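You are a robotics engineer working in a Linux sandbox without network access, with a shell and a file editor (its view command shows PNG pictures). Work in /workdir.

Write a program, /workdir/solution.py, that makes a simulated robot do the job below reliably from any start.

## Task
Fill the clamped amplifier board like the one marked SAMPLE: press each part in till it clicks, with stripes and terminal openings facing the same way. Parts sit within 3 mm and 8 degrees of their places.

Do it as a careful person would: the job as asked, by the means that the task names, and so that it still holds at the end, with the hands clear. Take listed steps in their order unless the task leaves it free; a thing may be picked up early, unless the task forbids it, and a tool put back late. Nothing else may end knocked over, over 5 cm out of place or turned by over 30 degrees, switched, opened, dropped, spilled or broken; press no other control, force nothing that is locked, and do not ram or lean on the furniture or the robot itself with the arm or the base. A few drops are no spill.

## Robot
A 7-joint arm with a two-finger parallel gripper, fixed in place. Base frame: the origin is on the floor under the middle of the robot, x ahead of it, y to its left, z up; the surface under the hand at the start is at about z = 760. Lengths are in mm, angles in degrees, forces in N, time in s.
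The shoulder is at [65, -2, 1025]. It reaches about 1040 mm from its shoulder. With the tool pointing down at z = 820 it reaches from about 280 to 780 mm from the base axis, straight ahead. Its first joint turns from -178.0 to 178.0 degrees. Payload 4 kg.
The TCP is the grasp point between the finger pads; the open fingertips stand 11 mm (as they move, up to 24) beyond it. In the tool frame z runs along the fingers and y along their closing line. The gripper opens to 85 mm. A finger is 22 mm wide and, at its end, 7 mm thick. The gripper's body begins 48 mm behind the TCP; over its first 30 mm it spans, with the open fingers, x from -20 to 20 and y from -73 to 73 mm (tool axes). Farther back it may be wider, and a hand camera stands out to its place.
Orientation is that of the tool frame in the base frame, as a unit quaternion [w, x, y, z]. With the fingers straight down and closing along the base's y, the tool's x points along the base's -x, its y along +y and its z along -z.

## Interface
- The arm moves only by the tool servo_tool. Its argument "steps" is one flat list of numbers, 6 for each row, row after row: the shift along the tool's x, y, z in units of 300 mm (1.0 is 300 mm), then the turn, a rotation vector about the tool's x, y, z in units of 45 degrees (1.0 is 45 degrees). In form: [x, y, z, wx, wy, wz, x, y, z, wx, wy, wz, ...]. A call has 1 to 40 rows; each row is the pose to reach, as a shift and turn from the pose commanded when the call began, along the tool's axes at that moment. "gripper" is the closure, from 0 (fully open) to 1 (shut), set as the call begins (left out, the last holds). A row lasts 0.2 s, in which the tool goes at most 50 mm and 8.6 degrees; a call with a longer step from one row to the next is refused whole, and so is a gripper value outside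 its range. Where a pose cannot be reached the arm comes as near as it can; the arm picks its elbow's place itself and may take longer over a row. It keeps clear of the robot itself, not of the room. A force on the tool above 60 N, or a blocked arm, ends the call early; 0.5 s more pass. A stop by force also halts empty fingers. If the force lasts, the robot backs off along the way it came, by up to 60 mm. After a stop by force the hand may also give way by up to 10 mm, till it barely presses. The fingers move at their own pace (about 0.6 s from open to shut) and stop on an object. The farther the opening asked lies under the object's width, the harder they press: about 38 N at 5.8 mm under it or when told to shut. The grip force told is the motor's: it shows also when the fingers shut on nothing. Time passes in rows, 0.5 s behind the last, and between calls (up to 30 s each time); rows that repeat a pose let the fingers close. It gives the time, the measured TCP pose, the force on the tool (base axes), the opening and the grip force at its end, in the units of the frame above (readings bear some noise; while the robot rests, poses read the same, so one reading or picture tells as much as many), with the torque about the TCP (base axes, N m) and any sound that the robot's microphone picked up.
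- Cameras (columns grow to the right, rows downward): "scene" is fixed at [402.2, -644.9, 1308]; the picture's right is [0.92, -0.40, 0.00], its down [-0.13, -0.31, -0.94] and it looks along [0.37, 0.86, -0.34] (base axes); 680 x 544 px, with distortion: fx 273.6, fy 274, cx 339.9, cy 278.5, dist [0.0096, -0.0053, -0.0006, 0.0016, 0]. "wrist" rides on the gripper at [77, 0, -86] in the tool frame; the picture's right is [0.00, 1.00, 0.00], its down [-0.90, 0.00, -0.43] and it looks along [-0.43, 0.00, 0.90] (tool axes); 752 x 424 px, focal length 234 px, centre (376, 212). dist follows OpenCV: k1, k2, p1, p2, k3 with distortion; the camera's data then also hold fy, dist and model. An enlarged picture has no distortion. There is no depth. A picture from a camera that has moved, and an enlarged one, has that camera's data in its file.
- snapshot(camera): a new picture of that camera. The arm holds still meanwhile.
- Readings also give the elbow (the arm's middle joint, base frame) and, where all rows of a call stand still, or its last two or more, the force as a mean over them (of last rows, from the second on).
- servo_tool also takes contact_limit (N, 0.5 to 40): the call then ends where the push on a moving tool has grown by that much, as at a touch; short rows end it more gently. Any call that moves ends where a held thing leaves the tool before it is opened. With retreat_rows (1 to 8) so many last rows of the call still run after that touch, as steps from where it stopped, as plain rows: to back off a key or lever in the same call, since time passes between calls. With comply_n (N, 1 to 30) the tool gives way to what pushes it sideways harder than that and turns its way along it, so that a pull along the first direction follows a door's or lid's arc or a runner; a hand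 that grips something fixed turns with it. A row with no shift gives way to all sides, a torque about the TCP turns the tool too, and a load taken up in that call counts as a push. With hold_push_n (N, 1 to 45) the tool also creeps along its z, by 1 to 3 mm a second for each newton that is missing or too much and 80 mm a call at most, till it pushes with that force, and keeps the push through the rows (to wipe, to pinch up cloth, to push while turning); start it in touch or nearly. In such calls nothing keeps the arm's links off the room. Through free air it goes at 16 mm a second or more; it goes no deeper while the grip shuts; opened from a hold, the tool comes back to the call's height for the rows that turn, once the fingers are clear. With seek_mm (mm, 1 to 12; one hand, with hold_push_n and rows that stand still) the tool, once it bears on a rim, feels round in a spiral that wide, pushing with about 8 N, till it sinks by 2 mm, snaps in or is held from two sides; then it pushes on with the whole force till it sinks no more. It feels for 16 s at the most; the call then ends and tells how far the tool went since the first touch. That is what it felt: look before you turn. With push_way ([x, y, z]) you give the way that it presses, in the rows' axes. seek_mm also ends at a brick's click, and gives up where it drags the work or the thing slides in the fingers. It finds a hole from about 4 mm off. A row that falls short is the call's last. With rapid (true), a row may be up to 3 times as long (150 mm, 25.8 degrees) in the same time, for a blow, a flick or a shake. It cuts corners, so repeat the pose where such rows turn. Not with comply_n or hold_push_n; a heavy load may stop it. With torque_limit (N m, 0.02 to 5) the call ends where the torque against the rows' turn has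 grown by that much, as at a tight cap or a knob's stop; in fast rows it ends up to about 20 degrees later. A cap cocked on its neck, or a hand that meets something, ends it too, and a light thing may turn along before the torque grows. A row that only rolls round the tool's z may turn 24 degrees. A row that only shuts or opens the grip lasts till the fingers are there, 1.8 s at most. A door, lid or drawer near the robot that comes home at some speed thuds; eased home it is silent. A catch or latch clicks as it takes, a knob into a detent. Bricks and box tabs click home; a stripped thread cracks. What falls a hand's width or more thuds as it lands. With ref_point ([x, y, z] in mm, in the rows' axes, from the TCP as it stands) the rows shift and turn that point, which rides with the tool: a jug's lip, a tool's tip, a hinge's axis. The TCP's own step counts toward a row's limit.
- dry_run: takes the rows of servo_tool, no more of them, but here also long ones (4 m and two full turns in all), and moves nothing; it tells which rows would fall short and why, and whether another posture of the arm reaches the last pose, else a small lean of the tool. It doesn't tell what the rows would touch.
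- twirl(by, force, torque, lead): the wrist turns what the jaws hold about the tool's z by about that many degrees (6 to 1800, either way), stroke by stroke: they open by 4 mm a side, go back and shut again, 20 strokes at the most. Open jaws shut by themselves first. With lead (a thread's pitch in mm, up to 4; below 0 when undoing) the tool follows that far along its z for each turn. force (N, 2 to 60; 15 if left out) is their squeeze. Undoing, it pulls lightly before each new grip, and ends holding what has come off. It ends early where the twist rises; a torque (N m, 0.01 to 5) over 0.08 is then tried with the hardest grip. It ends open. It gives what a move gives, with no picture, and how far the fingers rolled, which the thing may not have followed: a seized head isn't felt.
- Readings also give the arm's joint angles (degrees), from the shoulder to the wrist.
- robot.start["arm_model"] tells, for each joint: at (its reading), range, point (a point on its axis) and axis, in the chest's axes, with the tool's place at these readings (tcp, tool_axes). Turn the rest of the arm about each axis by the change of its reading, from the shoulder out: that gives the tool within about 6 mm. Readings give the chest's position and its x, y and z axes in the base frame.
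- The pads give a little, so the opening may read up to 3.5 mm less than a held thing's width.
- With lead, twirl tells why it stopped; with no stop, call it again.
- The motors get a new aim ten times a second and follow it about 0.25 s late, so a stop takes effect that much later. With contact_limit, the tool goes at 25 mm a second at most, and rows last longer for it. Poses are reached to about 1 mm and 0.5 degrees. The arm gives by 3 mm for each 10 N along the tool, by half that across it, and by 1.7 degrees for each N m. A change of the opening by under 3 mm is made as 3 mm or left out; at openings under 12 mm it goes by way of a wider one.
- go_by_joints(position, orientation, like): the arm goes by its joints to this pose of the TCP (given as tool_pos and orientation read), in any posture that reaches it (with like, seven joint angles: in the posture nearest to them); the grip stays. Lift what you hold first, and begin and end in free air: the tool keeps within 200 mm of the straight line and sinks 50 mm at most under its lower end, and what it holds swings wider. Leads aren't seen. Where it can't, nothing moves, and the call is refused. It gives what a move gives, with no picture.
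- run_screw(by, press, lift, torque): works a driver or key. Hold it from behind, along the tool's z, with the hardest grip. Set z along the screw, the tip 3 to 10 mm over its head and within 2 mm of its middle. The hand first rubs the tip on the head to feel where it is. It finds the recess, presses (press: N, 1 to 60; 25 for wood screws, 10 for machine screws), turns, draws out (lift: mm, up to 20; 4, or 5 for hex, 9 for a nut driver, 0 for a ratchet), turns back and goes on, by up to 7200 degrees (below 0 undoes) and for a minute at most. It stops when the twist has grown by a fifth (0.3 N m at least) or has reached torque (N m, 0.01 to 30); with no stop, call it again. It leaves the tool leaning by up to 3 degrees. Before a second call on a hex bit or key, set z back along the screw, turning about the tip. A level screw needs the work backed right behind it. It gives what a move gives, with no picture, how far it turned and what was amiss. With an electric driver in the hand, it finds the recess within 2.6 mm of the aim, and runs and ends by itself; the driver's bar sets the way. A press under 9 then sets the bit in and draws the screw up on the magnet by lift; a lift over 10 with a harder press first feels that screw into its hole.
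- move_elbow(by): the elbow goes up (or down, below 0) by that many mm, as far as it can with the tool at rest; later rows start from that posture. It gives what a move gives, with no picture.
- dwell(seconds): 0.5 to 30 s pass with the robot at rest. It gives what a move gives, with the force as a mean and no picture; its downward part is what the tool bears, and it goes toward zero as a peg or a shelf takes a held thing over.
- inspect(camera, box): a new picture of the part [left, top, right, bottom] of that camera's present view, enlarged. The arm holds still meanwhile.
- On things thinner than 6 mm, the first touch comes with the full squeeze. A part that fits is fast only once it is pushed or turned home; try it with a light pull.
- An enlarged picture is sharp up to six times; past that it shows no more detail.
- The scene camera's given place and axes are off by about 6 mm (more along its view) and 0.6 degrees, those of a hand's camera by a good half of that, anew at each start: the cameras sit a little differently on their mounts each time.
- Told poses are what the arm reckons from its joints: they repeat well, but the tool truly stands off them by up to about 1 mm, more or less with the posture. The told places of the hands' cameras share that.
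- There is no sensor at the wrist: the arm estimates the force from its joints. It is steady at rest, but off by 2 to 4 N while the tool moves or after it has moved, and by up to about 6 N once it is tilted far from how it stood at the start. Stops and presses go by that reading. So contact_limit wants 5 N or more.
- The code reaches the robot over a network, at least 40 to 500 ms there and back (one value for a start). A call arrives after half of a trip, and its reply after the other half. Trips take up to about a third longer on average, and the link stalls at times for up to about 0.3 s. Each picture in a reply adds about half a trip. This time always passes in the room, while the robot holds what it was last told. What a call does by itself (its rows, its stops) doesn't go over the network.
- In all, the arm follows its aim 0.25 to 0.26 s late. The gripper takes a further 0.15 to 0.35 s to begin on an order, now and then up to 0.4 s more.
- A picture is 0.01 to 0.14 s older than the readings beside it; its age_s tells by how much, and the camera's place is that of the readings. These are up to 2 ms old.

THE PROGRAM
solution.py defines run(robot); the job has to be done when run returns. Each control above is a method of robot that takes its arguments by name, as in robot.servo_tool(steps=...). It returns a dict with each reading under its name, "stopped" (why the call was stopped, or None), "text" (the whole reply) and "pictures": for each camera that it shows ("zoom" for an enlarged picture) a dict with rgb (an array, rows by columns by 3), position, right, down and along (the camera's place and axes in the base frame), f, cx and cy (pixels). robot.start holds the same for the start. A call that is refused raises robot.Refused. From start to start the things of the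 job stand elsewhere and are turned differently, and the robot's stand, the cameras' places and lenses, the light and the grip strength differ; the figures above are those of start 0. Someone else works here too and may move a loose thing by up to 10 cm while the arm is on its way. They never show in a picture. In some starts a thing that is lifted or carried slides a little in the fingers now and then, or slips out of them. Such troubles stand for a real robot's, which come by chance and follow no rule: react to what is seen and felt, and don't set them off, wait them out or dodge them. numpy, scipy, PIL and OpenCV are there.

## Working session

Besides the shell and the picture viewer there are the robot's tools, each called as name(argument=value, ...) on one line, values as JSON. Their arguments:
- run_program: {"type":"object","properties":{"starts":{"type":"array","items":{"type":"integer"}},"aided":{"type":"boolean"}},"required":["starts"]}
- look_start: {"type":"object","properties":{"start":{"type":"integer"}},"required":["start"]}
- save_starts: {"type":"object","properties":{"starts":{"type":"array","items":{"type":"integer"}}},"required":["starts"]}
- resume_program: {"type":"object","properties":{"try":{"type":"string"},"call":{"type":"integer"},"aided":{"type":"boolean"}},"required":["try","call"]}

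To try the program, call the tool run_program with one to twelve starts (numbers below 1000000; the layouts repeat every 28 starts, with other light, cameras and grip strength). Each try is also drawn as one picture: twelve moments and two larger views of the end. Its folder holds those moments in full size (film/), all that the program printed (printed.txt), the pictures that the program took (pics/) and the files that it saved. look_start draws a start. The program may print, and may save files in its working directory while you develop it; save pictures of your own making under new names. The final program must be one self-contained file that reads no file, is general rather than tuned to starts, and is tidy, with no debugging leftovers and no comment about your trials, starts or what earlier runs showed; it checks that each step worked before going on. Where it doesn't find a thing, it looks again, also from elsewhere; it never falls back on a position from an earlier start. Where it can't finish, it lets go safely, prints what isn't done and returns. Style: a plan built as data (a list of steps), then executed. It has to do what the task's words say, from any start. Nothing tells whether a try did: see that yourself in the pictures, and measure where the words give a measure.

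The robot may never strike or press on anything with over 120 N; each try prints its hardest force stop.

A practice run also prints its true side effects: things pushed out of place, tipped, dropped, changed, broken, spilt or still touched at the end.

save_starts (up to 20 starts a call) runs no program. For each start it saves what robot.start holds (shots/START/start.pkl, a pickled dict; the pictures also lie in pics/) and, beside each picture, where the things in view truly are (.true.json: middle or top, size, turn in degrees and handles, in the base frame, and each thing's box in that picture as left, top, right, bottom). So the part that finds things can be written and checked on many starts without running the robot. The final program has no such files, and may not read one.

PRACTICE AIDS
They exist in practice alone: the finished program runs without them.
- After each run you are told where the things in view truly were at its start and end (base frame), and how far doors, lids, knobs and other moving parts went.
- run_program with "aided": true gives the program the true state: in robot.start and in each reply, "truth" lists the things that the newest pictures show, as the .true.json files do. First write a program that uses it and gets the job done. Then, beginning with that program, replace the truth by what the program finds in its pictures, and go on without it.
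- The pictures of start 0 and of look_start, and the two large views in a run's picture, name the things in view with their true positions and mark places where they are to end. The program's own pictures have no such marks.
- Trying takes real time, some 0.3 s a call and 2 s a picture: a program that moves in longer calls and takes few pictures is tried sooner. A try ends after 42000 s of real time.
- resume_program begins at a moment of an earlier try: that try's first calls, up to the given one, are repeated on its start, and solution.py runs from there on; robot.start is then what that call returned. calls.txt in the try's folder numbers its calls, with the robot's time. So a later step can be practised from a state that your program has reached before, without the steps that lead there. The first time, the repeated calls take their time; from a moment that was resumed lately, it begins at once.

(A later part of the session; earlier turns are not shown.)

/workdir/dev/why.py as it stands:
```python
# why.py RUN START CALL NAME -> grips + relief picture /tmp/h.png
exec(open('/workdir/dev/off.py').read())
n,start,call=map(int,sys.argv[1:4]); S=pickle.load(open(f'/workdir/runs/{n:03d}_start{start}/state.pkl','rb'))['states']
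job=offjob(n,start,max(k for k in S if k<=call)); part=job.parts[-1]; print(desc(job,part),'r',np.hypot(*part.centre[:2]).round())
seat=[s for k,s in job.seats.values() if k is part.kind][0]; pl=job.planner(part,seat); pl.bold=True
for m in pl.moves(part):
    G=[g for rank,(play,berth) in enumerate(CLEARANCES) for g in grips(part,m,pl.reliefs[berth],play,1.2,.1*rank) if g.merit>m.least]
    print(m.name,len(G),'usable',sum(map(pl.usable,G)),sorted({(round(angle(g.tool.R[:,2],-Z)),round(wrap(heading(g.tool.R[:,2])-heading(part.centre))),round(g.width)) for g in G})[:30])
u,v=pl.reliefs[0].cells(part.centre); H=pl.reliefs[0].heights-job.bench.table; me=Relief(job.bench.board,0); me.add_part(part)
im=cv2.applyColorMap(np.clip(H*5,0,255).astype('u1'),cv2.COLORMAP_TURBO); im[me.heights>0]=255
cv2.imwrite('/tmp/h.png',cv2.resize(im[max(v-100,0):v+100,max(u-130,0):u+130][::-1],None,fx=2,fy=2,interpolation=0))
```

```bash
cd /workdir && cat src/p8_job.py
```

```text
# ---------------------------------------------------------------- carrying out a move

HOVER = 20.0
PUSH = 45.0
SHAFT = 10.0


def frame_size(kind):
    """How many mm round a part a close picture takes in."""
    return 0.6 * kind.size.max() + 14


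def viewing_side(part, turn):
    """From where, relative to a part, the camera best sees its pins or its front."""
    kind, erect = part.kind, abs(part.pose.R[2, 2]) > 0.7
    front = heading(part.pose.R @ ((X if kind.round else -Y) if erect else -Z))
    return about(Z, front + turn) @ [115 if kind.round and kind.pin and not erect else 80, 0, 165]


def shows_pins(part, views):
    """Whether a lying part's underside faces one of the cameras, or a standing one was seen from all round."""
    underside = -part.pose.R[:, 2]
    if abs(underside[2]) > 0.7:
        return len(views) > 2 or part.kind is not RELAY
    return any(unit(view.pose.p - part.centre) @ underside > 0.1 for view in views)


class Transfer:
    """One planned move of one part, from reaching for it to letting go."""

    def __init__(self, job, part, planner, plan):
        self.job, self.hand, self.arm, self.part, self.kind = job, job.hand, job.arm, part, part.kind
        self.planner, (self.move, self.grip, self.target) = planner, plan
        self.hold = self.clicks = None
        self.steps = [self.reach, self.take, *[self.loosen] * job.bench.may_hold(part), self.bring,
                      getattr(self, self.move.name), self.release]

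    @property
    def tool(self):
        """The tool's pose that puts the part on its target."""
        return self.target @ self.hold.inv()

    def shun(self, reason):
        self.job.shunned.append(self.grip.tool)
        return Trouble(f"the {self.kind.name} {reason}")

    def reach(self):
        """Goes over the part and makes sure that it still lies there."""
        part, kind = self.part, self.kind
        self.arm.raise_elbow()
        self.hand.travel(self.grip.tool.shifted(30 * self.grip.up), gripper=closure(self.grip.opening))
        view = self.hand.picture(part.centre, frame_size(kind))
        spin = 0.01 if kind.round and abs(part.pose.R[2, 2]) > 0.9 else 3
        pose = refine(kind.fine, part.pose, [view], (1.5, 1.5, 0.05, 0.01, 0.01, spin), pivot=kind.middle)[0]
        shift = pose @ kind.middle - part.centre
        if judge(kind, [pose], [view])[1][0] < 0.2 or np.linalg.norm(shift) > 2.5:
            raise self.shun("is no longer where it was")
        self.grip.tool = self.grip.tool.shifted(shift)
        self.part = self.job.replace(part, Part(kind, part.pose.shifted(shift), origin=part.origin))

    def take(self):
        if self.arm.lower(self.grip.tool, limit=7, up=self.grip.up) > 2 and self.arm.touched:
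            raise self.shun("has something in the fingers' way")
        self.arm.run([self.arm.aim], gripper=1.0)
        if not min(self.kind.size) - 3.5 < self.arm.opening < self.grip.width + 2.5:
            raise self.shun("is not between the fingers")
        hold = self.arm.pose.inv() @ self.part.pose
        R = self.kind.squared(hold.R, Y)
        self.hold = Pose(hold @ self.kind.middle * [1, 0, 1] - R @ self.kind.middle, R)
        self.grip.width = self.arm.opening
        self.hand.load, self.hand.obstacles = self.hold @ self.kind.cloud, self.planner.reliefs[6]

    def loosen(self):
        """Draws the pins out of the foam, which is light and would come along with a part that is wedged in it."""
        start, foot = self.arm.aim, np.r_[self.part.centre[:2], self.hand.bench.foam.p[2]]
        levers = self.planner.levers(self.part, start, self.grip.width, 24)
        for way in levers if self.part.upright else [[], *levers]:
            self.arm.run(way)
            before, top = self.hand.picture(foot, 40), self.arm.aim
            self.arm.rise(8)
            if not foam_came_along(before, self.hand.picture(foot + 7 * Z, 40), foot):
                break
            self.arm.run([top.shifted(height * Z) for height in (6, 4, 2)] + way[::-2] + [start])
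        else:
            self.hold = self.hand.load = None
            raise self.shun("is stuck in the foam")
        self.arm.move(start.shifted(18 * Z))
        if self.move.name != "insert":
            self.job.see_foam()
            self.planner = self.job.planner(self.part, self.planner.seat)
            self.choose_target()

    def choose_target(self):
        for _ in self.planner.moods():
            self.target = self.planner.target(self.kind, self.move, self.grip.width, self.hold)
            if self.target:
                return
        raise Trouble(f"the {self.kind.name} sits badly in the fingers")

    def check_hold(self):
        """Sees how the part sits in the fingers; returns whether it has slid out or swivelled."""
        if self.move.name == "lay" and self.arm.opening > min(self.kind.size) - 3.5:
            return False
        if abs(self.arm.opening - self.grip.width) > 3.5:
            raise Trouble(f"the {self.kind.name} has slipped in the fingers")
        view = self.hand.picture(self.arm.pose @ self.hold @ self.kind.middle, frame_size(self.kind))
        before, self.hold = self.hold, fit_in_hand(self.kind, self.hold, view)
        rise = (view.tool.R @ (self.hold.p - before.p))[2]
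        return angle(before.R[:, 2], self.hold.R[:, 2]) > 5 or not -3 < rise < 5

    def bring(self):
        """Carries the part over its target. One that has slid is not held well enough to be inserted."""
        self.arm.rise(10)
        for _ in range(3):
            self.hand.travel(self.tool.shifted(HOVER * Z))
            slid = self.check_hold()
            if slid and self.move.name == "insert":
                break
            if not self.planner.fits(self.kind, self.move, self.grip.width, self.hold, self.target):
                self.choose_target()
            elif not slid:
                return
        raise Trouble(f"the {self.kind.name} does not sit still in the fingers")

    def lay(self):
        self.arm.lower(self.tool, past=4, limit=5)

    def trials(self, gap):
        """Tool poses round the planned one, likeliest first, in which the pins may find the slot."""
        step = 0.8 if self.kind in FUSES else 1.5
        if self.part.blind:
            alongs, turns, doubt, count = (0,), np.arange(-90, 90, 11.25), 25, 64
        else:
            alongs, turns, doubt, count = (0, step, -step), range(-36, 37, 12), 12 if self.kind.round else 1, 24
        options = sorted(product(alongs, (0, 0.9, -0.9, 1.8, -1.8, 2.7, -2.7), turns),
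                         key=lambda option: np.linalg.norm([option[0] / 0.8, option[1], wrap(option[2], 90) / doubt]))
        for along, across, turn in options[:count if self.kind.round else 15]:
            for flip in (0, 180) if self.part.blind else (0,):
                goal = self.target @ Pose([along, across, 0], about(Z, turn + flip)) @ self.hold.inv()
                if self.planner.has_room(goal.shifted((gap + 1) * Z), self.grip.width, 1) and self.planner.reachable(goal):
                    yield goal
                    break

    def stand(self):
        """Lets the pins into the slot: they are in if they go all the way, or well deeper than beside it."""
        if not self.kind.pin:
            return self.lay()
        gap = release_gap(self.kind, self.target, self.tool, self.grip.width)
        goals, touches, deep = list(self.trials(gap)), [], max(1.2, gap + 0.3)
        while goals:
            goal = goals.pop(0)
            self.arm.move(goal.shifted(8.5 * Z))
            left = self.arm.lower(goal, past=1 - gap, limit=5)
            if left < deep:
                return
            if left > PIN + 2:
                break
            self.arm.rise(4)
            deep = max(deep, min(left - 2, 3.2))
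            goals[:0] = [earlier for height, earlier in touches if height < deep]
            touches = [touch for touch in [*touches, (left, goal)] if touch[0] >= deep]
        raise Trouble(f"the pins of the {self.kind.name} do not find the slot")

    def insert(self):
        """Feels for the holes and presses the part in, till it clicks or slides in the fingers."""
        self.clicks = self.arm.clicks
        entry, play = (PIN, 2.5) if self.kind.pin else (SHAFT, 5)
        for turn in (0, 9, -9, 18, -18) if self.kind.round else (0, 0):
            goal = self.target @ Pose(R=about(Z, turn)) @ self.hold.inv()
            self.arm.move(goal.shifted(HOVER * Z))
            touch = self.arm.lower(goal, past=3)
            if touch > entry + 3 and self.arm.lower(goal, past=3) > entry + 3.5:
                raise Trouble(f"something is in the way of the {self.kind.name}")
            if self.arm.clicks <= self.clicks:
                self.arm.seek(PUSH)
            *aside, height = self.arm.pose.p - goal.p
            if self.arm.clicks > self.clicks or (height < 0.55 * entry and np.hypot(*aside) < play):
                self.arm.run([self.arm.aim.shifted(-0.7 * Z)])
                return
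            if height < touch - 1.5:
                break
            self.arm.rise(12)
        raise Trouble(f"the {self.kind.name} does not find its holes")

    def release(self):
        self.arm.open_to(max(self.arm.opening + 8, 12.5))
        self.hold = self.hand.load = None
        self.arm.rise(np.clip(self.hand.table + TRAVEL - self.arm.aim.p[2], 25, 120))

    def give_up(self):
        """Lets go. A part that is still held is first put back, or stood in a slot if it was taken upright."""
        if self.hold and self.arm.opening > 1.5:
            self.move, self.target = self.planner.parking(self.part, self.grip.width, self.hold)
            self.arm.rise(10)
            self.hand.travel(self.tool.shifted(HOVER * Z))
            try:
                getattr(self, self.move.name)()
            except Trouble:
                self.lay()
            self.part = self.job.replace(self.part, Part(self.kind, self.target))
        self.release()


# ---------------------------------------------------------------- the job


class Job:
    """What is known of the bench and the parts, and the steps that fill the board."""

    def __init__(self, robot):
        self.hand = Hand(robot)
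        self.arm = self.hand.arm
        self.seats, self.fitted, self.parts, self.slots, self.shunned, self.setbacks = {}, {}, [], [], [], []
        self.model = self.clutter = self.transfer = None
        self.strays = np.zeros((0, 3))
        self.silent = set()

    @property
    def bench(self):
        return self.hand.bench

    @property
    def known(self):
        return [*self.parts, *self.fitted.values()]

    def relief(self, without=None):
        relief = Relief(self.bench.board, np.maximum(self.bench.relief.heights, self.clutter.heights))
        relief.add_block(Box(self.model, [-120, -95, 0], [120, 75, 36]))
        relief.add_points(self.strays)
        for block in self.bench.pots:
            relief.add_block(block)
        for part in self.known:
            if part is not without:
                relief.add_part(part)
        return relief

    def planner(self, part, seat=None):
        return Planner(self.arm.kinematics, self.bench, self.relief(part), self.slots, self.shunned, seat)

    def replace(self, old, new):
        self.parts = [part for part in [*self.parts, new] if part and part is not old]
        self.hand.obstacles = self.relief().grown(7)
        return new

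    def measure_bench(self):
        self.model = self.hand.learn_bench()

    def read_sample(self):
        views = self.hand.look_over(self.model)
        self.model = locate_sample(views, self.model)
        readings = {place: read_place(views, self.model, place)[0] for place in PLACES}
        if np.median([match for _, match, _, _ in readings.values()]) < 0.35:
            raise Trouble("the sample cannot be made out")
        self.seats = {place: (kind, seat) for place, (_, _, kind, seat) in readings.items()}

    def missing(self):
        """The kinds of the parts that are neither fitted nor known to lie anywhere."""
        kinds = [kind for place, (kind, _) in self.seats.items() if place not in self.fitted]
        for part in self.parts:
            kinds.remove(part.kind)
        return kinds

    def wanted(self, part):
        return part.kind in self.missing() and not any(map(part.overlaps, self.known))

    def note_clutter(self, views, before, leads=()):
        self.clutter = clutter_relief(self.bench, views, [*self.parts, *leads], before)
        self.replace(None, None)

    def still_there(self, part, views):
        kind, near = part.kind, nearest(views, part.centre)
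        pose = refine(kind.fine, part.pose, near, (1, 1, 0.5, 0.01, 0.01, 2), pivot=kind.middle)[0]
        return len(near) < 2 or judge(kind, [pose], near)[1][0] > LIKELY

    def search(self, wide):
        """Surveys the table, forgets the parts that have gone and finds those that are still wanted.

        Faint finds, and those that give trouble, count only if nothing better turns up.
        """
        views = self.hand.survey(wide)
        present = [part for part in self.parts if self.still_there(part, views)]
        doubtful = [part for part in present if not part.origin and (part.score < SURE or self.setbacks_of(part) > 1)]
        self.parts, self.strays = [part for part in present if part not in doubtful], np.zeros((0, 3))
        corners = ((-160, self.bench.edge), (620, 250)) if wide else ((-50, self.bench.edge), (540, 190))
        leads = self.bench.find(self.missing(), views, *corners, self.known)
        clutter = self.clutter
        self.note_clutter(views, clutter, [lead for lead in leads if lead.score > SURE])
        for lead in filter(self.wanted, leads):
            with suppress(Trouble):
                part = lead if lead.score > SURE else self.study(lead)
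                if part and part.score > 0.52 and self.wanted(part):
                    (self.parts if part.score > SURE else doubtful).append(part)
        for part in filter(self.wanted, sorted(doubtful, key=lambda part: -part.score)):
            self.parts.append(part)
        self.note_clutter(views, clutter)
        for view in sorted(views, key=lambda view: -np.linalg.norm(view.pose.p - self.bench.foam.p)):
            self.note_slots(view)

    def find_parts(self):
        self.search(wide=False)
        if self.missing():
            self.search(wide=True)

    def study(self, part):
        """The part as close pictures show it, or None if it is not there."""
        kind, bench = part.kind, self.bench
        views, best = [], part
        for turn in (40, -40, 180, 90):
            if len(views) < 2 or not (best.upright or shows_pins(best, views)):
                eye = viewing_side(best, turn if len(views) < 2 else 0)
            else:
                eye = viewing_side(part, turn)
            views.append(self.hand.look(part.centre, part.centre + eye, frame_size(kind)))
            if len(views) > 1:
                options = [bench.polish(kind, [part.pose], views, bool(part.origin))]
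                if not part.origin or options[0].score < SURE:
                    options.append(bench.climb(kind, *bench.guesses(kind, part.centre, views)[1:], views))
                best = max(options, key=lambda option: option.score)
                if (part.origin == "stand" and best.upright or shows_pins(best, views)) and (best.score > SURE or len(views) > 2):
                    break
        if best.score < 0.42:
            return None
        align(views, best)
        best = bench.polish(kind, [best.pose], views, bool(part.origin))
        if kind is CHOKE and best.upright:
            R = part.pose.R if part.origin == "stand" else bench.foam.R @ about(Z, 90)
            best.put(Pose(best.pose.p, rot(shortest_turn(R[:, 2], best.pose.R[:, 2])) @ R))
        return Part(kind, best.pose, best.score, part.origin if best.upright == part.upright else None)

    def see_foam(self):
        """Where the foam now lies, with the parts on it, its open slots and anything unknown."""
        before = self.bench
        view = self.hand.look_at_foam()
        shift = self.bench.foam @ before.foam.inv()
        self.slots = [(shift @ middle, length) for middle, length in self.slots]
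        self.note_slots(view)
        for part in self.parts:
            if before.on_foam(part.centre):
                part.put(shift @ part.pose)
        self.strays = find_strays(view, self.bench.foam, self.parts)

    def note_slots(self, view):
        fresh = find_slots(view, self.bench.foam)
        self.slots = fresh + [(middle, length) for middle, length in self.slots
                              if not view.shows(middle + circle(length / 2 + 5, 8), 4).all()
                              and all(np.linalg.norm(middle - other) > 12 for other, _ in fresh)]

    def setbacks_of(self, part):
        return sum(np.linalg.norm(part.centre - spot) < 12 for spot in self.setbacks)

    def awkwardness(self, part):
        """Parts on the board and the foam come first, as they are in the way; then those with room round them.

        Wedged parts come last, since freeing them may tip the foam and let its neighbours slip under it.
        """
        setbacks = self.setbacks_of(part)
        if self.bench.may_hold(part):
            return setbacks + 5 + part.blind
        if part.origin or self.bench.on_board(part.centre):
            return setbacks - 3
        if self.bench.on_foam(part.centre):
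            return setbacks - 2 + (not part.upright)
        around = part.centre + np.vstack([circle(part.kind.width / 2 + gap, 24) for gap in (6, 12, 20)])
        return setbacks + (self.relief(part).at(around) > self.bench.table + 2).mean() + (part.kind in FUSES)

    def order(self):
        """The places that are still empty, in the order in which their parts are best taken."""
        empty, places = [place for place in self.seats if place not in self.fitted], []
        for part in sorted(self.parts, key=self.awkwardness):
            places.append(next(place for place in empty if self.seats[place][0] is part.kind and place not in places))
        return places + [place for place in empty if place not in places]

    def locate(self, kind):
        """The handiest part of that kind, freshly seen; if it has gone, the table is searched again."""
        for search in (False, True):
            if search:
                self.find_parts()
            part = min((part for part in self.parts if part.kind is kind), key=self.awkwardness, default=None)
            if part and part.origin != "stand":
                self.see_foam()
            if part and not self.planner(part).standing(kind):
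                for view in self.hand.look_into_corners():
                    self.note_slots(view)
            if part and self.setbacks_of(part) and not self.bench.on_foam(part.centre):
                self.note_clutter(self.hand.look_round(part.centre), self.clutter)
            if part and self.replace(part, seen := self.study(part)):
                return seen
        raise Trouble(f"no {kind.name} is to be found")

    def fill(self, place):
        """Brings a part to its place, by way of the foam if it first has to be turned upright."""
        kind, seat = self.seats[place]
        for _ in range(8):
            part = self.locate(kind)
            self.setbacks.append(part.centre)
            planner = self.planner(part, seat)
            plan = planner.plan(part)
            if not plan:
                self.drag(part, planner)
                continue
            self.transfer = transfer = Transfer(self, part, planner, plan)
            for step in transfer.steps:
                step()
            self.transfer = None
            self.setbacks.pop()
            moved = Part(kind, transfer.target, origin=transfer.move.name)
            if transfer.move.name == "insert":
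                self.fitted[place] = moved
                self.replace(transfer.part, None)
                return self.secure(place, transfer.clicks)
            self.replace(transfer.part, moved)
        raise Trouble(f"the {kind.name} does not come upright")

    def drag(self, part, planner):
        """Slides a part out of a tight spot, once it is plain that waiting for its neighbours to go does not help."""
        if self.setbacks_of(part) < 3 or (part.upright and part.kind.pin):
            raise Trouble(f"there is no room to take the {part.kind.name}")
        tool, shift, moved = planner.dragging(part)
        self.hand.travel(tool.shifted(HOVER * Z), gripper=1.0)
        self.arm.lower(tool, past=3)
        start = self.arm.aim.shifted(-2 * Z)
        self.arm.run([start] + blend(start, start.shifted(shift), step=2))
        self.arm.rise(60)
        self.replace(part, moved)

    def secure(self, place, clicks):
        """Makes sure of a part that has gone in without a click: presses it, and if it stays silent, looks at it."""
        if self.arm.clicks <= clicks:
            self.silent.add(place)
            self.press(place)
        if place in self.silent:
            self.check_board()
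            if place not in self.fitted:
                self.find_parts()
                raise Trouble(f"the {self.seats[place][0].name} is not in its holes")

    def press(self, place):
        """Pushes a part home from above with the shut fingers, unless it stands too high to be in its holes."""
        part, clicks = self.fitted[place], self.arm.clicks
        tool = self.planner(part).pressing(part)
        self.hand.travel(tool.shifted(HOVER * Z), gripper=1.0)
        height = self.arm.lower(tool, past=4)
        if self.arm.clicks <= clicks and self.arm.touched and height < (part.kind.pin or SHAFT) - 0.3:
            self.arm.push()
        if self.arm.clicks > clicks:
            self.silent.discard(place)
        self.arm.rise(60)

    def press_home(self):
        """While a click is missing, presses the parts once more, beginning with those that stayed silent."""
        for place in sorted(self.fitted, key=lambda place: place not in self.silent):
            if self.arm.clicks < len(self.fitted):
                self.press(place)

    def check_board(self):
        """Compares the board with the sample; places that clearly differ count as empty again."""
        views = self.hand.look_over(self.bench.board)
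        for place in list(self.fitted):
            wanted_kind, wanted_seat = self.seats[place]
            options = read_place(views, self.bench.board, place)
            if not any(kind is wanted_kind and angle_between(seat, wanted_seat) < 90
                       and match > 0.15 and evidence >= options[0][0] - 0.2 * abs(options[0][0])
                       for evidence, match, kind, seat in options):
                del self.fitted[place]
                self.silent.discard(place)

    def recover(self):
        """Frees the hand after a step has gone wrong, and finds out what has become of the part in work."""
        transfer, self.transfer = self.transfer, None
        setbacks = (Trouble, self.hand.robot.Refused)
        for _ in range(2):
            with suppress(*setbacks):
                if transfer:
                    transfer.give_up()
            with suppress(*setbacks):
                self.hand.get_clear()
            if self.hand.load is None:
                break
        self.hand.load = None
        with suppress(*setbacks):
            if transfer and not self.replace(transfer.part, self.study(transfer.part)):
                self.find_parts()


def execute(job, plan):
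    """Works through a list of (name, action) steps, giving each a second try; returns whether all were done."""
    done = True
    for name, action in plan:
        for _ in range(2):
            try:
                action()
                break
            except (Trouble, job.hand.robot.Refused) as trouble:
                print(f"{name}: {trouble}")
                job.recover()
        else:
            done = False
    return done


def run(robot):
    job = Job(robot)
    preparation = [("measure the bench", job.measure_bench), ("read the sample", job.read_sample)]
    if all(execute(job, [step]) for step in preparation):
        for _ in range(4):
            if len(job.fitted) < len(PLACES) and execute(job, [("find the parts", job.find_parts)]):
                plan = [(f"fit {place.name}", partial(job.fill, place)) for place in job.order()]
                execute(job, plan + [("check the board", job.check_board)])
        execute(job, [("press all parts home", job.press_home)])
    job.recover()
    empty = [place.name for place in PLACES if place not in job.fitted]
    if empty:
        print("not done, still empty: " + ", ".join(empty))
    if job.arm.clicks < len(job.fitted):
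        print(f"not done: {len(job.fitted) - job.arm.clicks} of the fitted parts did not click")
    elif not empty:
        print("all parts have clicked in")
```

```bash
cd /workdir && cat src/p2_camera.py && grep -n "def knob" -A28 src/p3_shapes.py && cat dev/why.py dev/rp.py
```

```text
# ---------------------------------------------------------------- pictures

MOUNT = Pose([76.8, 0, -85.9], about(Y, -25.5) @ about(Z, 90))
WIDTH, HEIGHT, FOCAL = 752, 424, 234.0
PAINTS = ["red", "blue", "yellow", "orange", "green", "purple", "dark", "grey", "white", "metal", "pin", "any", "shiny"]
HUES = {"red": (358, 13), "blue": (212, 18), "yellow": (48, 13), "orange": (22, 13), "green": (135, 40),
        "purple": (270, 26)}


def sample(image, uv, border=0.0):
    """Bilinear image values at picture coordinates of any shape."""
    flat = np.nan_to_num(uv.reshape(-1, 2) - 0.5, nan=-9).clip(-9, 9999).astype(np.float32)
    count = len(flat)
    grid = np.zeros((count // 1000 + 1, 1000, 2), np.float32)
    grid.reshape(-1, 2)[:count] = flat
    values = cv2.remap(image, grid, None, cv2.INTER_LINEAR, borderValue=(border,) * 4)
    return values.reshape(-1, *image.shape[2:])[:count].reshape(uv.shape[:-1] + image.shape[2:])


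def blur(image, sigma):
    return cv2.GaussianBlur(image, (0, 0), sigma)


def disc(radius):
    span = np.arange(-int(radius), int(radius) + 1)
    return (np.hypot(*np.meshgrid(span, span)) <= radius + 0.3).astype(np.uint8)


def morph(mask, operation, radius):
    return cv2.morphologyEx(mask.astype(np.uint8), operation, disc(radius)) > 0


def ramp(values, zero, one):
    return np.clip((values - zero) / (one - zero), 0, 1)


def pink(rgb):
    r, g, b = np.moveaxis(rgb + 1.0, -1, 0)
    return (r > 1.12 * g) & (b > g + 0.15 * (r - g)) & (b < 1.05 * r) & (g > 0.55 * r) & (r > 60)


def crimson(rgb):
    r, g, b = np.moveaxis(rgb + 1.0, -1, 0)
    return (r > 1.4 * g) & (r > 1.35 * b) & (r > 45) & ~pink(rgb)


class View:
    """A picture with its camera's place, and the maps that are made from it."""

    def __init__(self, picture, correction=Pose(), balance=1.0):
        axes = np.array([picture["right"], picture["down"], picture["along"]]).T
        told = Pose(picture["position"], rot(rotvec(axes)))
        self.pose, self.tool = told @ correction, told @ MOUNT.inv()
        self.f, self.centre = picture["f"], np.array([picture["cx"], picture["cy"]])
        self.raw = picture["rgb"]
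        self.gain = np.float32(balance * 185 / max(np.percentile((self.raw[::4, ::4] * balance).max(-1), 75), 30))
        self.size = np.array(self.raw.shape[1::-1])

    @property
    def rgb(self):
        return self.raw * self.gain

    def project(self, points, pose=None):
        pose = pose or self.pose
        local = (points - pose.p) @ pose.R
        return local[..., :2] / np.maximum(local[..., 2:], 1e-3) * self.f + self.centre

    def rays(self, uv):
        flat = (uv - self.centre) / self.f
        return np.concatenate([flat, np.ones_like(flat[..., :1])], -1) @ self.pose.R.T

    def ground(self, uv, z):
        """Where the rays through these pixels meet the level z."""
        rays = self.rays(uv)
        return self.pose.p + rays * ((z - self.pose.p[2]) / np.minimum(rays[..., 2:], -1e-3))

    def inside(self, uv, rim=2):
        return ((uv > rim) & (uv < self.size - rim)).all(-1)

    def scale(self, point):
        """Pixels per mm at that point."""
        return self.f / max((point - self.pose.p) @ self.pose.R[:, 2], 1.0)

    def furnish(self, blocks, target):
        """Notes for each pixel which known block it shows, how far that is off, and its paint."""
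        self.zoom = self.scale(target)
        rays = self.rays(np.indices(self.size // 2).T * 2.0 + 1)
        depth, owner = np.full(rays.shape[:2], 3000, np.float32), np.zeros(rays.shape[:2], np.uint8)
        for number, block in enumerate(blocks, 1):
            uv = self.project(block.corners()) / 2
            (left, top), (right, bottom) = np.clip([uv.min(0), uv.max(0) + 2], 0, self.size // 2).astype(int)
            window = np.s_[top:bottom, left:right]
            reach = block.hit(self.pose.p, rays[window])
            owner[window][reach < depth[window]] = number
            depth[window] = np.minimum(depth[window], reach)
        self.depth, self.owner = (image.repeat(2, 0).repeat(2, 1) for image in (depth, owner))
        self.backdrops = ["dark"] + [block.paint for block in blocks]
        return self

    def backdrop(self, *names):
        """Where known blocks with one of these paints show, unless parts hide them."""
        return np.isin(self.backdrops, names)[self.owner]

    def hidden(self, points):
        """Whether known blocks stand between the camera and the points."""
        u, v = np.moveaxis(np.clip(self.project(points), 0, self.size - 1).astype(int), -1, 0)
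        return self.depth[v, u] < (points - self.pose.p) @ self.pose.R[:, 2] - 2.5

    def shows(self, points, rim=2):
        return self.inside(self.project(points), rim) & ~self.hidden(points)

    @cached_property
    def tone(self):
        return blur(np.log(self.rgb + 12), max(0.7, 0.13 * self.zoom))

    def slopes(self):
        """The strength of the picture's edges against its grain, and twice their normals' angle."""
        smooth = blur(self.tone, max(0.7, 0.13 * self.zoom))
        across, down = cv2.Sobel(smooth, -1, 1, 0), cv2.Sobel(smooth, -1, 0, 1)
        xx, xy, yy = (across * across).sum(-1), (across * down).sum(-1), (down * down).sum(-1)
        size = np.sqrt(xx + yy)
        return size / (np.median(size[::3, ::3]) + 0.03 / max(1, 0.2 * self.zoom)), np.arctan2(2 * xy, xx - yy)

    @cached_property
    def edges(self):
        """Edge directions as double-angle vectors, spread widely and narrowly."""
        size, double = self.slopes()
        pixels = np.indices(self.size).T + 0.5
        step = np.stack([np.cos(double / 2), np.sin(double / 2)], -1)
        ridge = (size > sample(size, pixels + step)) & (size >= sample(size, pixels - step))
        strength = ridge * ramp(size, 1.1, 3.5) * ~self.backdrop("hand")
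        lines = (strength[..., None] * np.stack([np.cos(double), np.sin(double)], -1)).astype(np.float32)
        maps = []
        for sigma in (1.3 * self.zoom, max(1.0, 0.4 * self.zoom)):
            spread = blur(lines, sigma) * np.float32(2.5 * sigma)
            maps.append(spread / np.maximum(np.linalg.norm(spread, axis=-1, keepdims=True), 1))
        return np.array(maps, np.float16)

    @cached_property
    def bluish(self):
        """How much bluer than the table round about a pixel is, from 0 to 1."""
        smooth = blur(self.rgb + 12, 0.9 * self.zoom)
        blue = np.log(smooth[..., 2] / smooth[..., 0])
        table = (np.abs(blue) < 0.16) & (smooth[..., 1] > 95) & self.backdrop("table")
        coded = np.clip(128 + 600 * np.where(table, blue, 0.02), 0, 255).astype(np.uint8)
        around = (cv2.medianBlur(coded, min(int(48 * self.zoom) | 1, 251)) - 128.0) / 600
        return ramp(blue - around, 0.01, 0.05).astype(np.float16)

    @cached_property
    def bare(self):
        """Where the bare foam shows, or the bare table: a wide, plain stretch that reaches the furniture."""
        smooth = blur(self.rgb, 1.5)
        walls = morph(self.slopes()[0] > 1.9, cv2.MORPH_CLOSE, 2)
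        count, labels = cv2.connectedComponents((~walls).astype(np.uint8), connectivity=4)
        table = self.backdrop("table") & ~walls
        gap = cv2.distanceTransform(self.backdrop("table", "hand").astype(np.uint8), cv2.DIST_L2, 3)
        area, border = (np.bincount(labels[mask], None, count) / self.zoom ** 2
                        for mask in (table, table & (gap < 12 * self.zoom)))
        wide = (area > 600) & ((border > 150) | (area == area.max()))
        neutral = (smooth.max(-1) < 1.2 * smooth.min(-1)) & (smooth[..., 1] > 65)
        bare = (wide[labels] & ~walls & neutral & (self.bluish < 0.9)) | (pink(smooth) & self.backdrop("foam"))
        return ~morph(morph(~bare, cv2.MORPH_OPEN, min(2.2 * self.zoom, 9)), cv2.MORPH_ERODE, 2)

    @cached_property
    def paints(self):
        """For each paint: 100 where it stands out from the backdrop, 0 where it tells nothing, -100 where absent."""
        hue, saturation, value = cv2.split(cv2.cvtColor(blur(self.rgb, 0.8), cv2.COLOR_RGB2HSV))
        foamless = ~pink(self.rgb)
        vivid = ramp(saturation, 0.24, 0.4) * ramp(value, 15, 35)
        match = {name: vivid * ramp(np.abs(wrap(hue - middle)), 1.4 * width, 0.8 * width)
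                 for name, (middle, width) in HUES.items()}
        neutral = ramp(saturation, 0.36, 0.2) * foamless
        match["dark"] = ramp(value, 125, 85) * ramp(saturation * value, 45, 25)
        match["metal"] = neutral * ramp(value, 35, 65)
        match["grey"] = match["metal"] * np.maximum(self.bluish, self.backdrop("foam", "red"))
        match["white"] = match["pin"] = neutral * ramp(value, 70, 130)
        match["any"] = 1 - vivid * ramp(value, 60, 100) * foamless
        match["shiny"] = match["any"] * ramp(value, 35, 60)
        maps = []
        for name in PAINTS:
            news = np.where(self.backdrop(name), 0.15, 1.0)
            if name not in HUES:
                news = np.where(self.backdrop("dark"), np.minimum(news, 0.5), news)
                news = np.where(self.bare, 0.5 if name == "grey" else -0.3, news)
            news = {"any": 0.3 + 0.4 * news, "shiny": 0.3 + 0.4 * news, "pin": 0}.get(name, news)
            maps.append((100 * (match[name] * (1 + news) - 1)).astype(np.int8))
        return np.stack(maps, -1)

    def patches(self, paint, size):
        """How much of a paint shows within about `size` mm of each pixel, from 0 to 1."""
        return blur(self.paints[..., PAINTS.index(paint)].clip(0) * np.float32(0.01), size * self.zoom)
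```

```bash
cd /workdir && grep -n -i "knob" src/p3_shapes.py; cat dev/why.py dev/rp.py; sed -n 1,140p src/p3_shapes.py
```

```text
149:        self.round = style in ("can", "choke", "knob")
217:    def build_knob(self, shape):
259:        rolls = {"can": range(0, 360, 45), "choke": (0, 45, 90, 135), "knob": (0,), "terminal": (0, 90, 180)}
274:KNOB = Kind("knob", "knob", (16, 16, 16), "grey")
275:KINDS = [RED_FUSE, BLUE_FUSE, FILM, RELAY, GREEN_CAN, PURPLE_CAN, CHOKE, BIG_CAN, HEAT_SINK, TERMINAL, KNOB]
282:        self.name, self.at, self.kinds = name, Pose([x, y, KNOB_SEAT if KNOB in kinds else 0]), kinds
285:KNOB_SEAT = 10.5
293:          Place("J2", 22, -40, TERMINAL), Place("VOL", 56, -40, KNOB), Place("BASS", 88, -40, KNOB)]
294:HOLES = np.array([place.at.p + tip * [1, 1, 0] for place in PLACES if KNOB not in place.kinds
# why.py RUN START CALL NAME -> grips + relief picture /tmp/h.png
exec(open('/workdir/dev/off.py').read())
n,start,call=map(int,sys.argv[1:4]); S=pickle.load(open(f'/workdir/runs/{n:03d}_start{start}/state.pkl','rb'))['states']
job=offjob(n,start,max(k for k in S if k<=call)); part=job.parts[-1]; print(desc(job,part),'r',np.hypot(*part.centre[:2]).round())
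seat=[s for k,s in job.seats.values() if k is part.kind][0]; pl=job.planner(part,seat); pl.bold=True
for m in pl.moves(part):
    G=[g for rank,(play,berth) in enumerate(CLEARANCES) for g in grips(part,m,pl.reliefs[berth],play,1.2,.1*rank) if g.merit>m.least]
    print(m.name,len(G),'usable',sum(map(pl.usable,G)),sorted({(round(angle(g.tool.R[:,2],-Z)),round(wrap(heading(g.tool.R[:,2])-heading(part.centre))),round(g.width)) for g in G})[:30])
u,v=pl.reliefs[0].cells(part.centre); H=pl.reliefs[0].heights-job.bench.table; me=Relief(job.bench.board,0); me.add_part(part)
im=cv2.applyColorMap(np.clip(H*5,0,255).astype('u1'),cv2.COLORMAP_TURBO); im[me.heights>0]=255
cv2.imwrite('/tmp/h.png',cv2.resize(im[max(v-100,0):v+100,max(u-130,0):u+130][::-1],None,fx=2,fy=2,interpolation=0))
exec(open('/workdir/dev/ds.py').read())
for f in sorted(glob.glob('/workdir/src/p[6-8]*.py')): exec(compile(open(f).read(),f,'exec'))
class Run:
    def __init__(s,n,start=None):
        s.dir=sorted(glob.glob(f'/workdir/runs/{n:03d}_start{start if start is not None else "*"}'))[0]; s.start=int(s.dir.split('start')[-1])
        s.S=pickle.load(open(s.dir+'/state.pkl','rb')); s.files=sorted(glob.glob(s.dir+'/pics/*_zoom.png'),key=lambda f:int(os.path.basename(f).split('_')[0]))
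        s.calls=[p['call'] for p in s.S['pics']]; s.board=Pose(*s.S['board']); s.files=s.files[-len(s.calls):]
        s.kin=Kinematics(pickle.load(open(f'/workdir/shots/{s.start%28}/start.pkl','rb')))
    def bench(s,call): return Bench(s.board,Pose(*s.S['pics'][s.calls.index(call)]['foam']),s.S['edge'])
    def view(s,call):
        i=s.calls.index(call); e=s.S['pics'][i]; pic=json.load(open(s.files[i][:-3]+'json')); pic['rgb']=cv2.imread(s.files[i])[...,::-1].copy()
        v=View(pic,Pose(*s.S['fix']),s.S['balance']); b=s.bench(call); v.target=e['target']
        return v.furnish(b.blocks+b.pots+hand_boxes(v.tool,e['opening']),e['target'])
    def before(s,call,n): return [s.view(c) for c in [c for c in s.calls if c<=call][-n:]]
def ov(view,kind,pose,size=330):
    img = np.clip(view.rgb[..., ::-1], 0, 255).astype('u1').copy()
    e = kind.fine.edges; way = unit(pose.inv() @ view.pose.p - e[:, :3]); sh, _ = edge_sight(e, lambda c: (way * c).sum(1))
    for u, v in view.project(pose @ e[sh, :3]): cv2.circle(img, (int(u), int(v)), 1, (0, 255, 0), -1)
    c = pose @ kind.middle; u, v = view.project(c); h = (kind.size.max()*.5+9) * view.scale(c)
    return cv2.warpAffine(img, np.array([[size / 2 / h, 0, size / 2 - u * size / 2 / h], [0, size / 2 / h, size / 2 - v * size / 2 / h]]), (size, size))


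# ---------------------------------------------------------------- shapes of the parts

PIN = 6.0
PIN_WIDTH = 1.4
SHARP, OUTLINE = 0, 1


class Box:
    """A solid block between two corners, given in a frame."""

    def __init__(self, frame, low, high, paint=""):
        low, high = np.array(low, float), np.array(high, float)
        self.pose, self.half, self.paint = frame @ Pose((low + high) / 2), np.abs(high - low) / 2, paint

    def corners(self):
        return self.pose @ (self.half * (np.indices((2, 2, 2)).reshape(3, -1).T * 2 - 1))

    def distance(self, points):
        """Distance of the points from the block, negative inside it."""
        gap = np.abs(self.pose.inv() @ points) - self.half
        return np.linalg.norm(np.maximum(gap, 0), axis=-1) + np.minimum(gap.max(-1), 0)

    def hit(self, origin, rays):
        """After how many of their own lengths the rays enter the block."""
        start, slope = self.pose.inv() @ origin, 1 / (rays @ self.pose.R + 1e-9)
        middle, span = -start * slope, self.half * np.abs(slope)
        enter, leave = (middle - span).max(-1), (middle + span).min(-1)
        return np.where((enter < leave) & (enter > 0), enter, np.inf)

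    def top(self):
        return self.pose.p[2] + self.half[2]


def rectangle(width, depth, z=0.0):
    return np.array([[-1, -1, 0], [1, -1, 0], [1, 1, 0], [-1, 1, 0]]) * [width / 2, depth / 2, 0] + z * Z


def circle(radius, sides, z=0.0):
    return radius * about(Z, np.arange(sides) * 360 / sides) @ X + z * Z


def spread(length, pitch):
    """Evenly spread fractions of a length, about a pitch apart."""
    count = max(1, int(round(length / pitch)))
    return (np.arange(count) + 0.5) / count


class Shape:
    """Sample points on a thing's painted faces and on its edges.

    skin rows: point, normal, area, paint.
    edge rows: point, tangent, both faces' normals, SHARP or OUTLINE, weight, and a gate with its limit:
    the sample is hidden by the thing itself unless the cosine between gate and line of sight exceeds the limit.
    """

    def __init__(self, pitch):
        self.pitch, self.skin, self.edges = pitch, [], []

    def dot(self, point, normal, area, paint):
        name = paint(point, normal) if callable(paint) else paint
        self.skin.append([*point, *normal, area, PAINTS.index(name)])

    def line(self, a, b, normal, other, kind=SHARP, weight=1.0, gate=Z, limit=-2.0):
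        a, b = np.array(a, float), np.array(b, float)
        length = np.linalg.norm(b - a)
        steps = spread(length, self.pitch)
        for t in steps:
            self.edges.append([*(a + t * (b - a)), *((b - a) / length), *normal, *other, kind,
                               weight * length / len(steps), *gate, limit])

    def mark(self, corners, normal, weight=1.0):
        """The border of a mark on a flat face."""
        for a, b in zip(corners, np.roll(corners, -1, 0)):
            self.line(a, b, normal, normal, weight=weight)

    def block_edges(self, low, high, bevel=0.2):
        middle, half = np.add(low, high) / 2, np.subtract(high, low) / 2
        for axis in range(3):
            along, one, two = np.roll(np.eye(3), -axis, 0)
            for a, b in ((one, two), (one, -two), (-one, two), (-one, -two)):
                centre = middle + (a + b) * (half - bevel)
                self.line(centre - along * half, centre + along * half, a, b)

    def block_faces(self, low, high, paint):
        middle, size = np.add(low, high) / 2, np.subtract(high, low)
        for axis in range(3):
            normal, one, two = np.roll(np.eye(3), -axis, 0)
            across, along = spread(size @ one, self.pitch) - 0.5, spread(size @ two, self.pitch) - 0.5
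            area = (size @ one) * (size @ two) / len(across) / len(along)
            for side, s, t in product((-1, 1), across, along):
                self.dot(middle + size * (side * normal / 2 + s * one + t * two), side * normal, area, paint)

    def ring(self, radius, z, first, second, weight=1.0):
        """A circular edge between two faces whose normals are given as (outward, upward)."""
        sides = max(8, int(2 * np.pi * radius / self.pitch))
        for out in circle(1, sides):
            self.edges.append([*(out * radius + z * Z), -out[1], out[0], 0, *(first[0] * out + first[1] * Z),
                               *(second[0] * out + second[1] * Z), SHARP, weight * 2 * np.pi * radius / sides, *Z, -2])

    def lathe(self, profile, paint):
        """A round body from its (radius, height) profile, given from the bottom up."""
        profile = np.array(profile, float)
        normals = unit(np.diff(profile, axis=0)[:, ::-1] * [1, -1])
        for (radius, z), first, second in zip(profile[1:-1], normals, normals[1:]):
            self.ring(radius, z, first, second)
        for a, b, normal in zip(profile, profile[1:], normals):
            length = np.linalg.norm(b - a)
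            steps = spread(length, self.pitch)
            for radius, z in a + steps[:, None] * (b - a):
                sides = max(3, int(round(2 * np.pi * radius / self.pitch)))
                for out in circle(1, sides):
                    area = 2 * np.pi * radius / sides * length / len(steps)
                    self.dot(out * radius + z * Z, normal[0] * out + normal[1] * Z, area, paint)
            if normal[0] > 0.9:
                outs = circle(1, 48 if self.pitch < 2 else 16)
                for before, out, after in zip(np.roll(outs, 1, 0), outs, np.roll(outs, -1, 0)):
                    self.line(out * a[0] + a[1] * Z, out * b[0] + b[1] * Z, unit(before + out), unit(out + after),
                              OUTLINE)

    def pin(self, x, width, shade):
        """A pin under a body that reaches about `shade` mm beyond it."""
        corners, length, weight = rectangle(width, PIN_WIDTH), PIN - 1, 3.0 if self.pitch < 2 else 1.5
        for top, corner in product(np.arange(4) * length / 4, corners):
            at = corner + [x, 0, -top]
            self.line(at, at - length / 4 * Z, X * np.sign(corner), Y * np.sign(corner), OUTLINE, weight, -Z,
                      -np.sin(np.arctan((top + 0.3) / shade)))
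        for depth in (0.55 * length, 0.85 * length) if self.pitch < 2 else ():
            self.dot([x, 0, -depth], -Z, 40, "pin")
        tip = corners + [x, 0, -length]
        for a, b in zip(tip, np.roll(tip, -1, 0)):
            self.line(a, b, unit(np.cross(b - a, Z)), -Z, OUTLINE, weight, -Z, -np.sin(np.arctan(length / shade)))

    def finish(self):
        self.skin = np.array(self.skin, np.float32).reshape(-1, 8)
        self.edges = np.array(self.edges, np.float32)
        return self
```

```bash
cd /workdir && timeout 300 python dev/why.py 28 1 78 2>&1 | tail -5; ls -la /tmp/h.png
```

```text
Traceback (most recent call last):
  File "/workdir/dev/why.py", line 4, in <module>
    job=offjob(n,start,max(k for k in S if k<=call)); part=job.parts[-1]; print(desc(job,part),'r',np.hypot(*part.centre[:2]).round())
                       ~~~^^^^^^^^^^^^^^^^^^^^^^^^^
ValueError: max() iterable argument is empty
-rw-r--r-- 1 agent agent 1367739 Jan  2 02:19 /tmp/h.png
```

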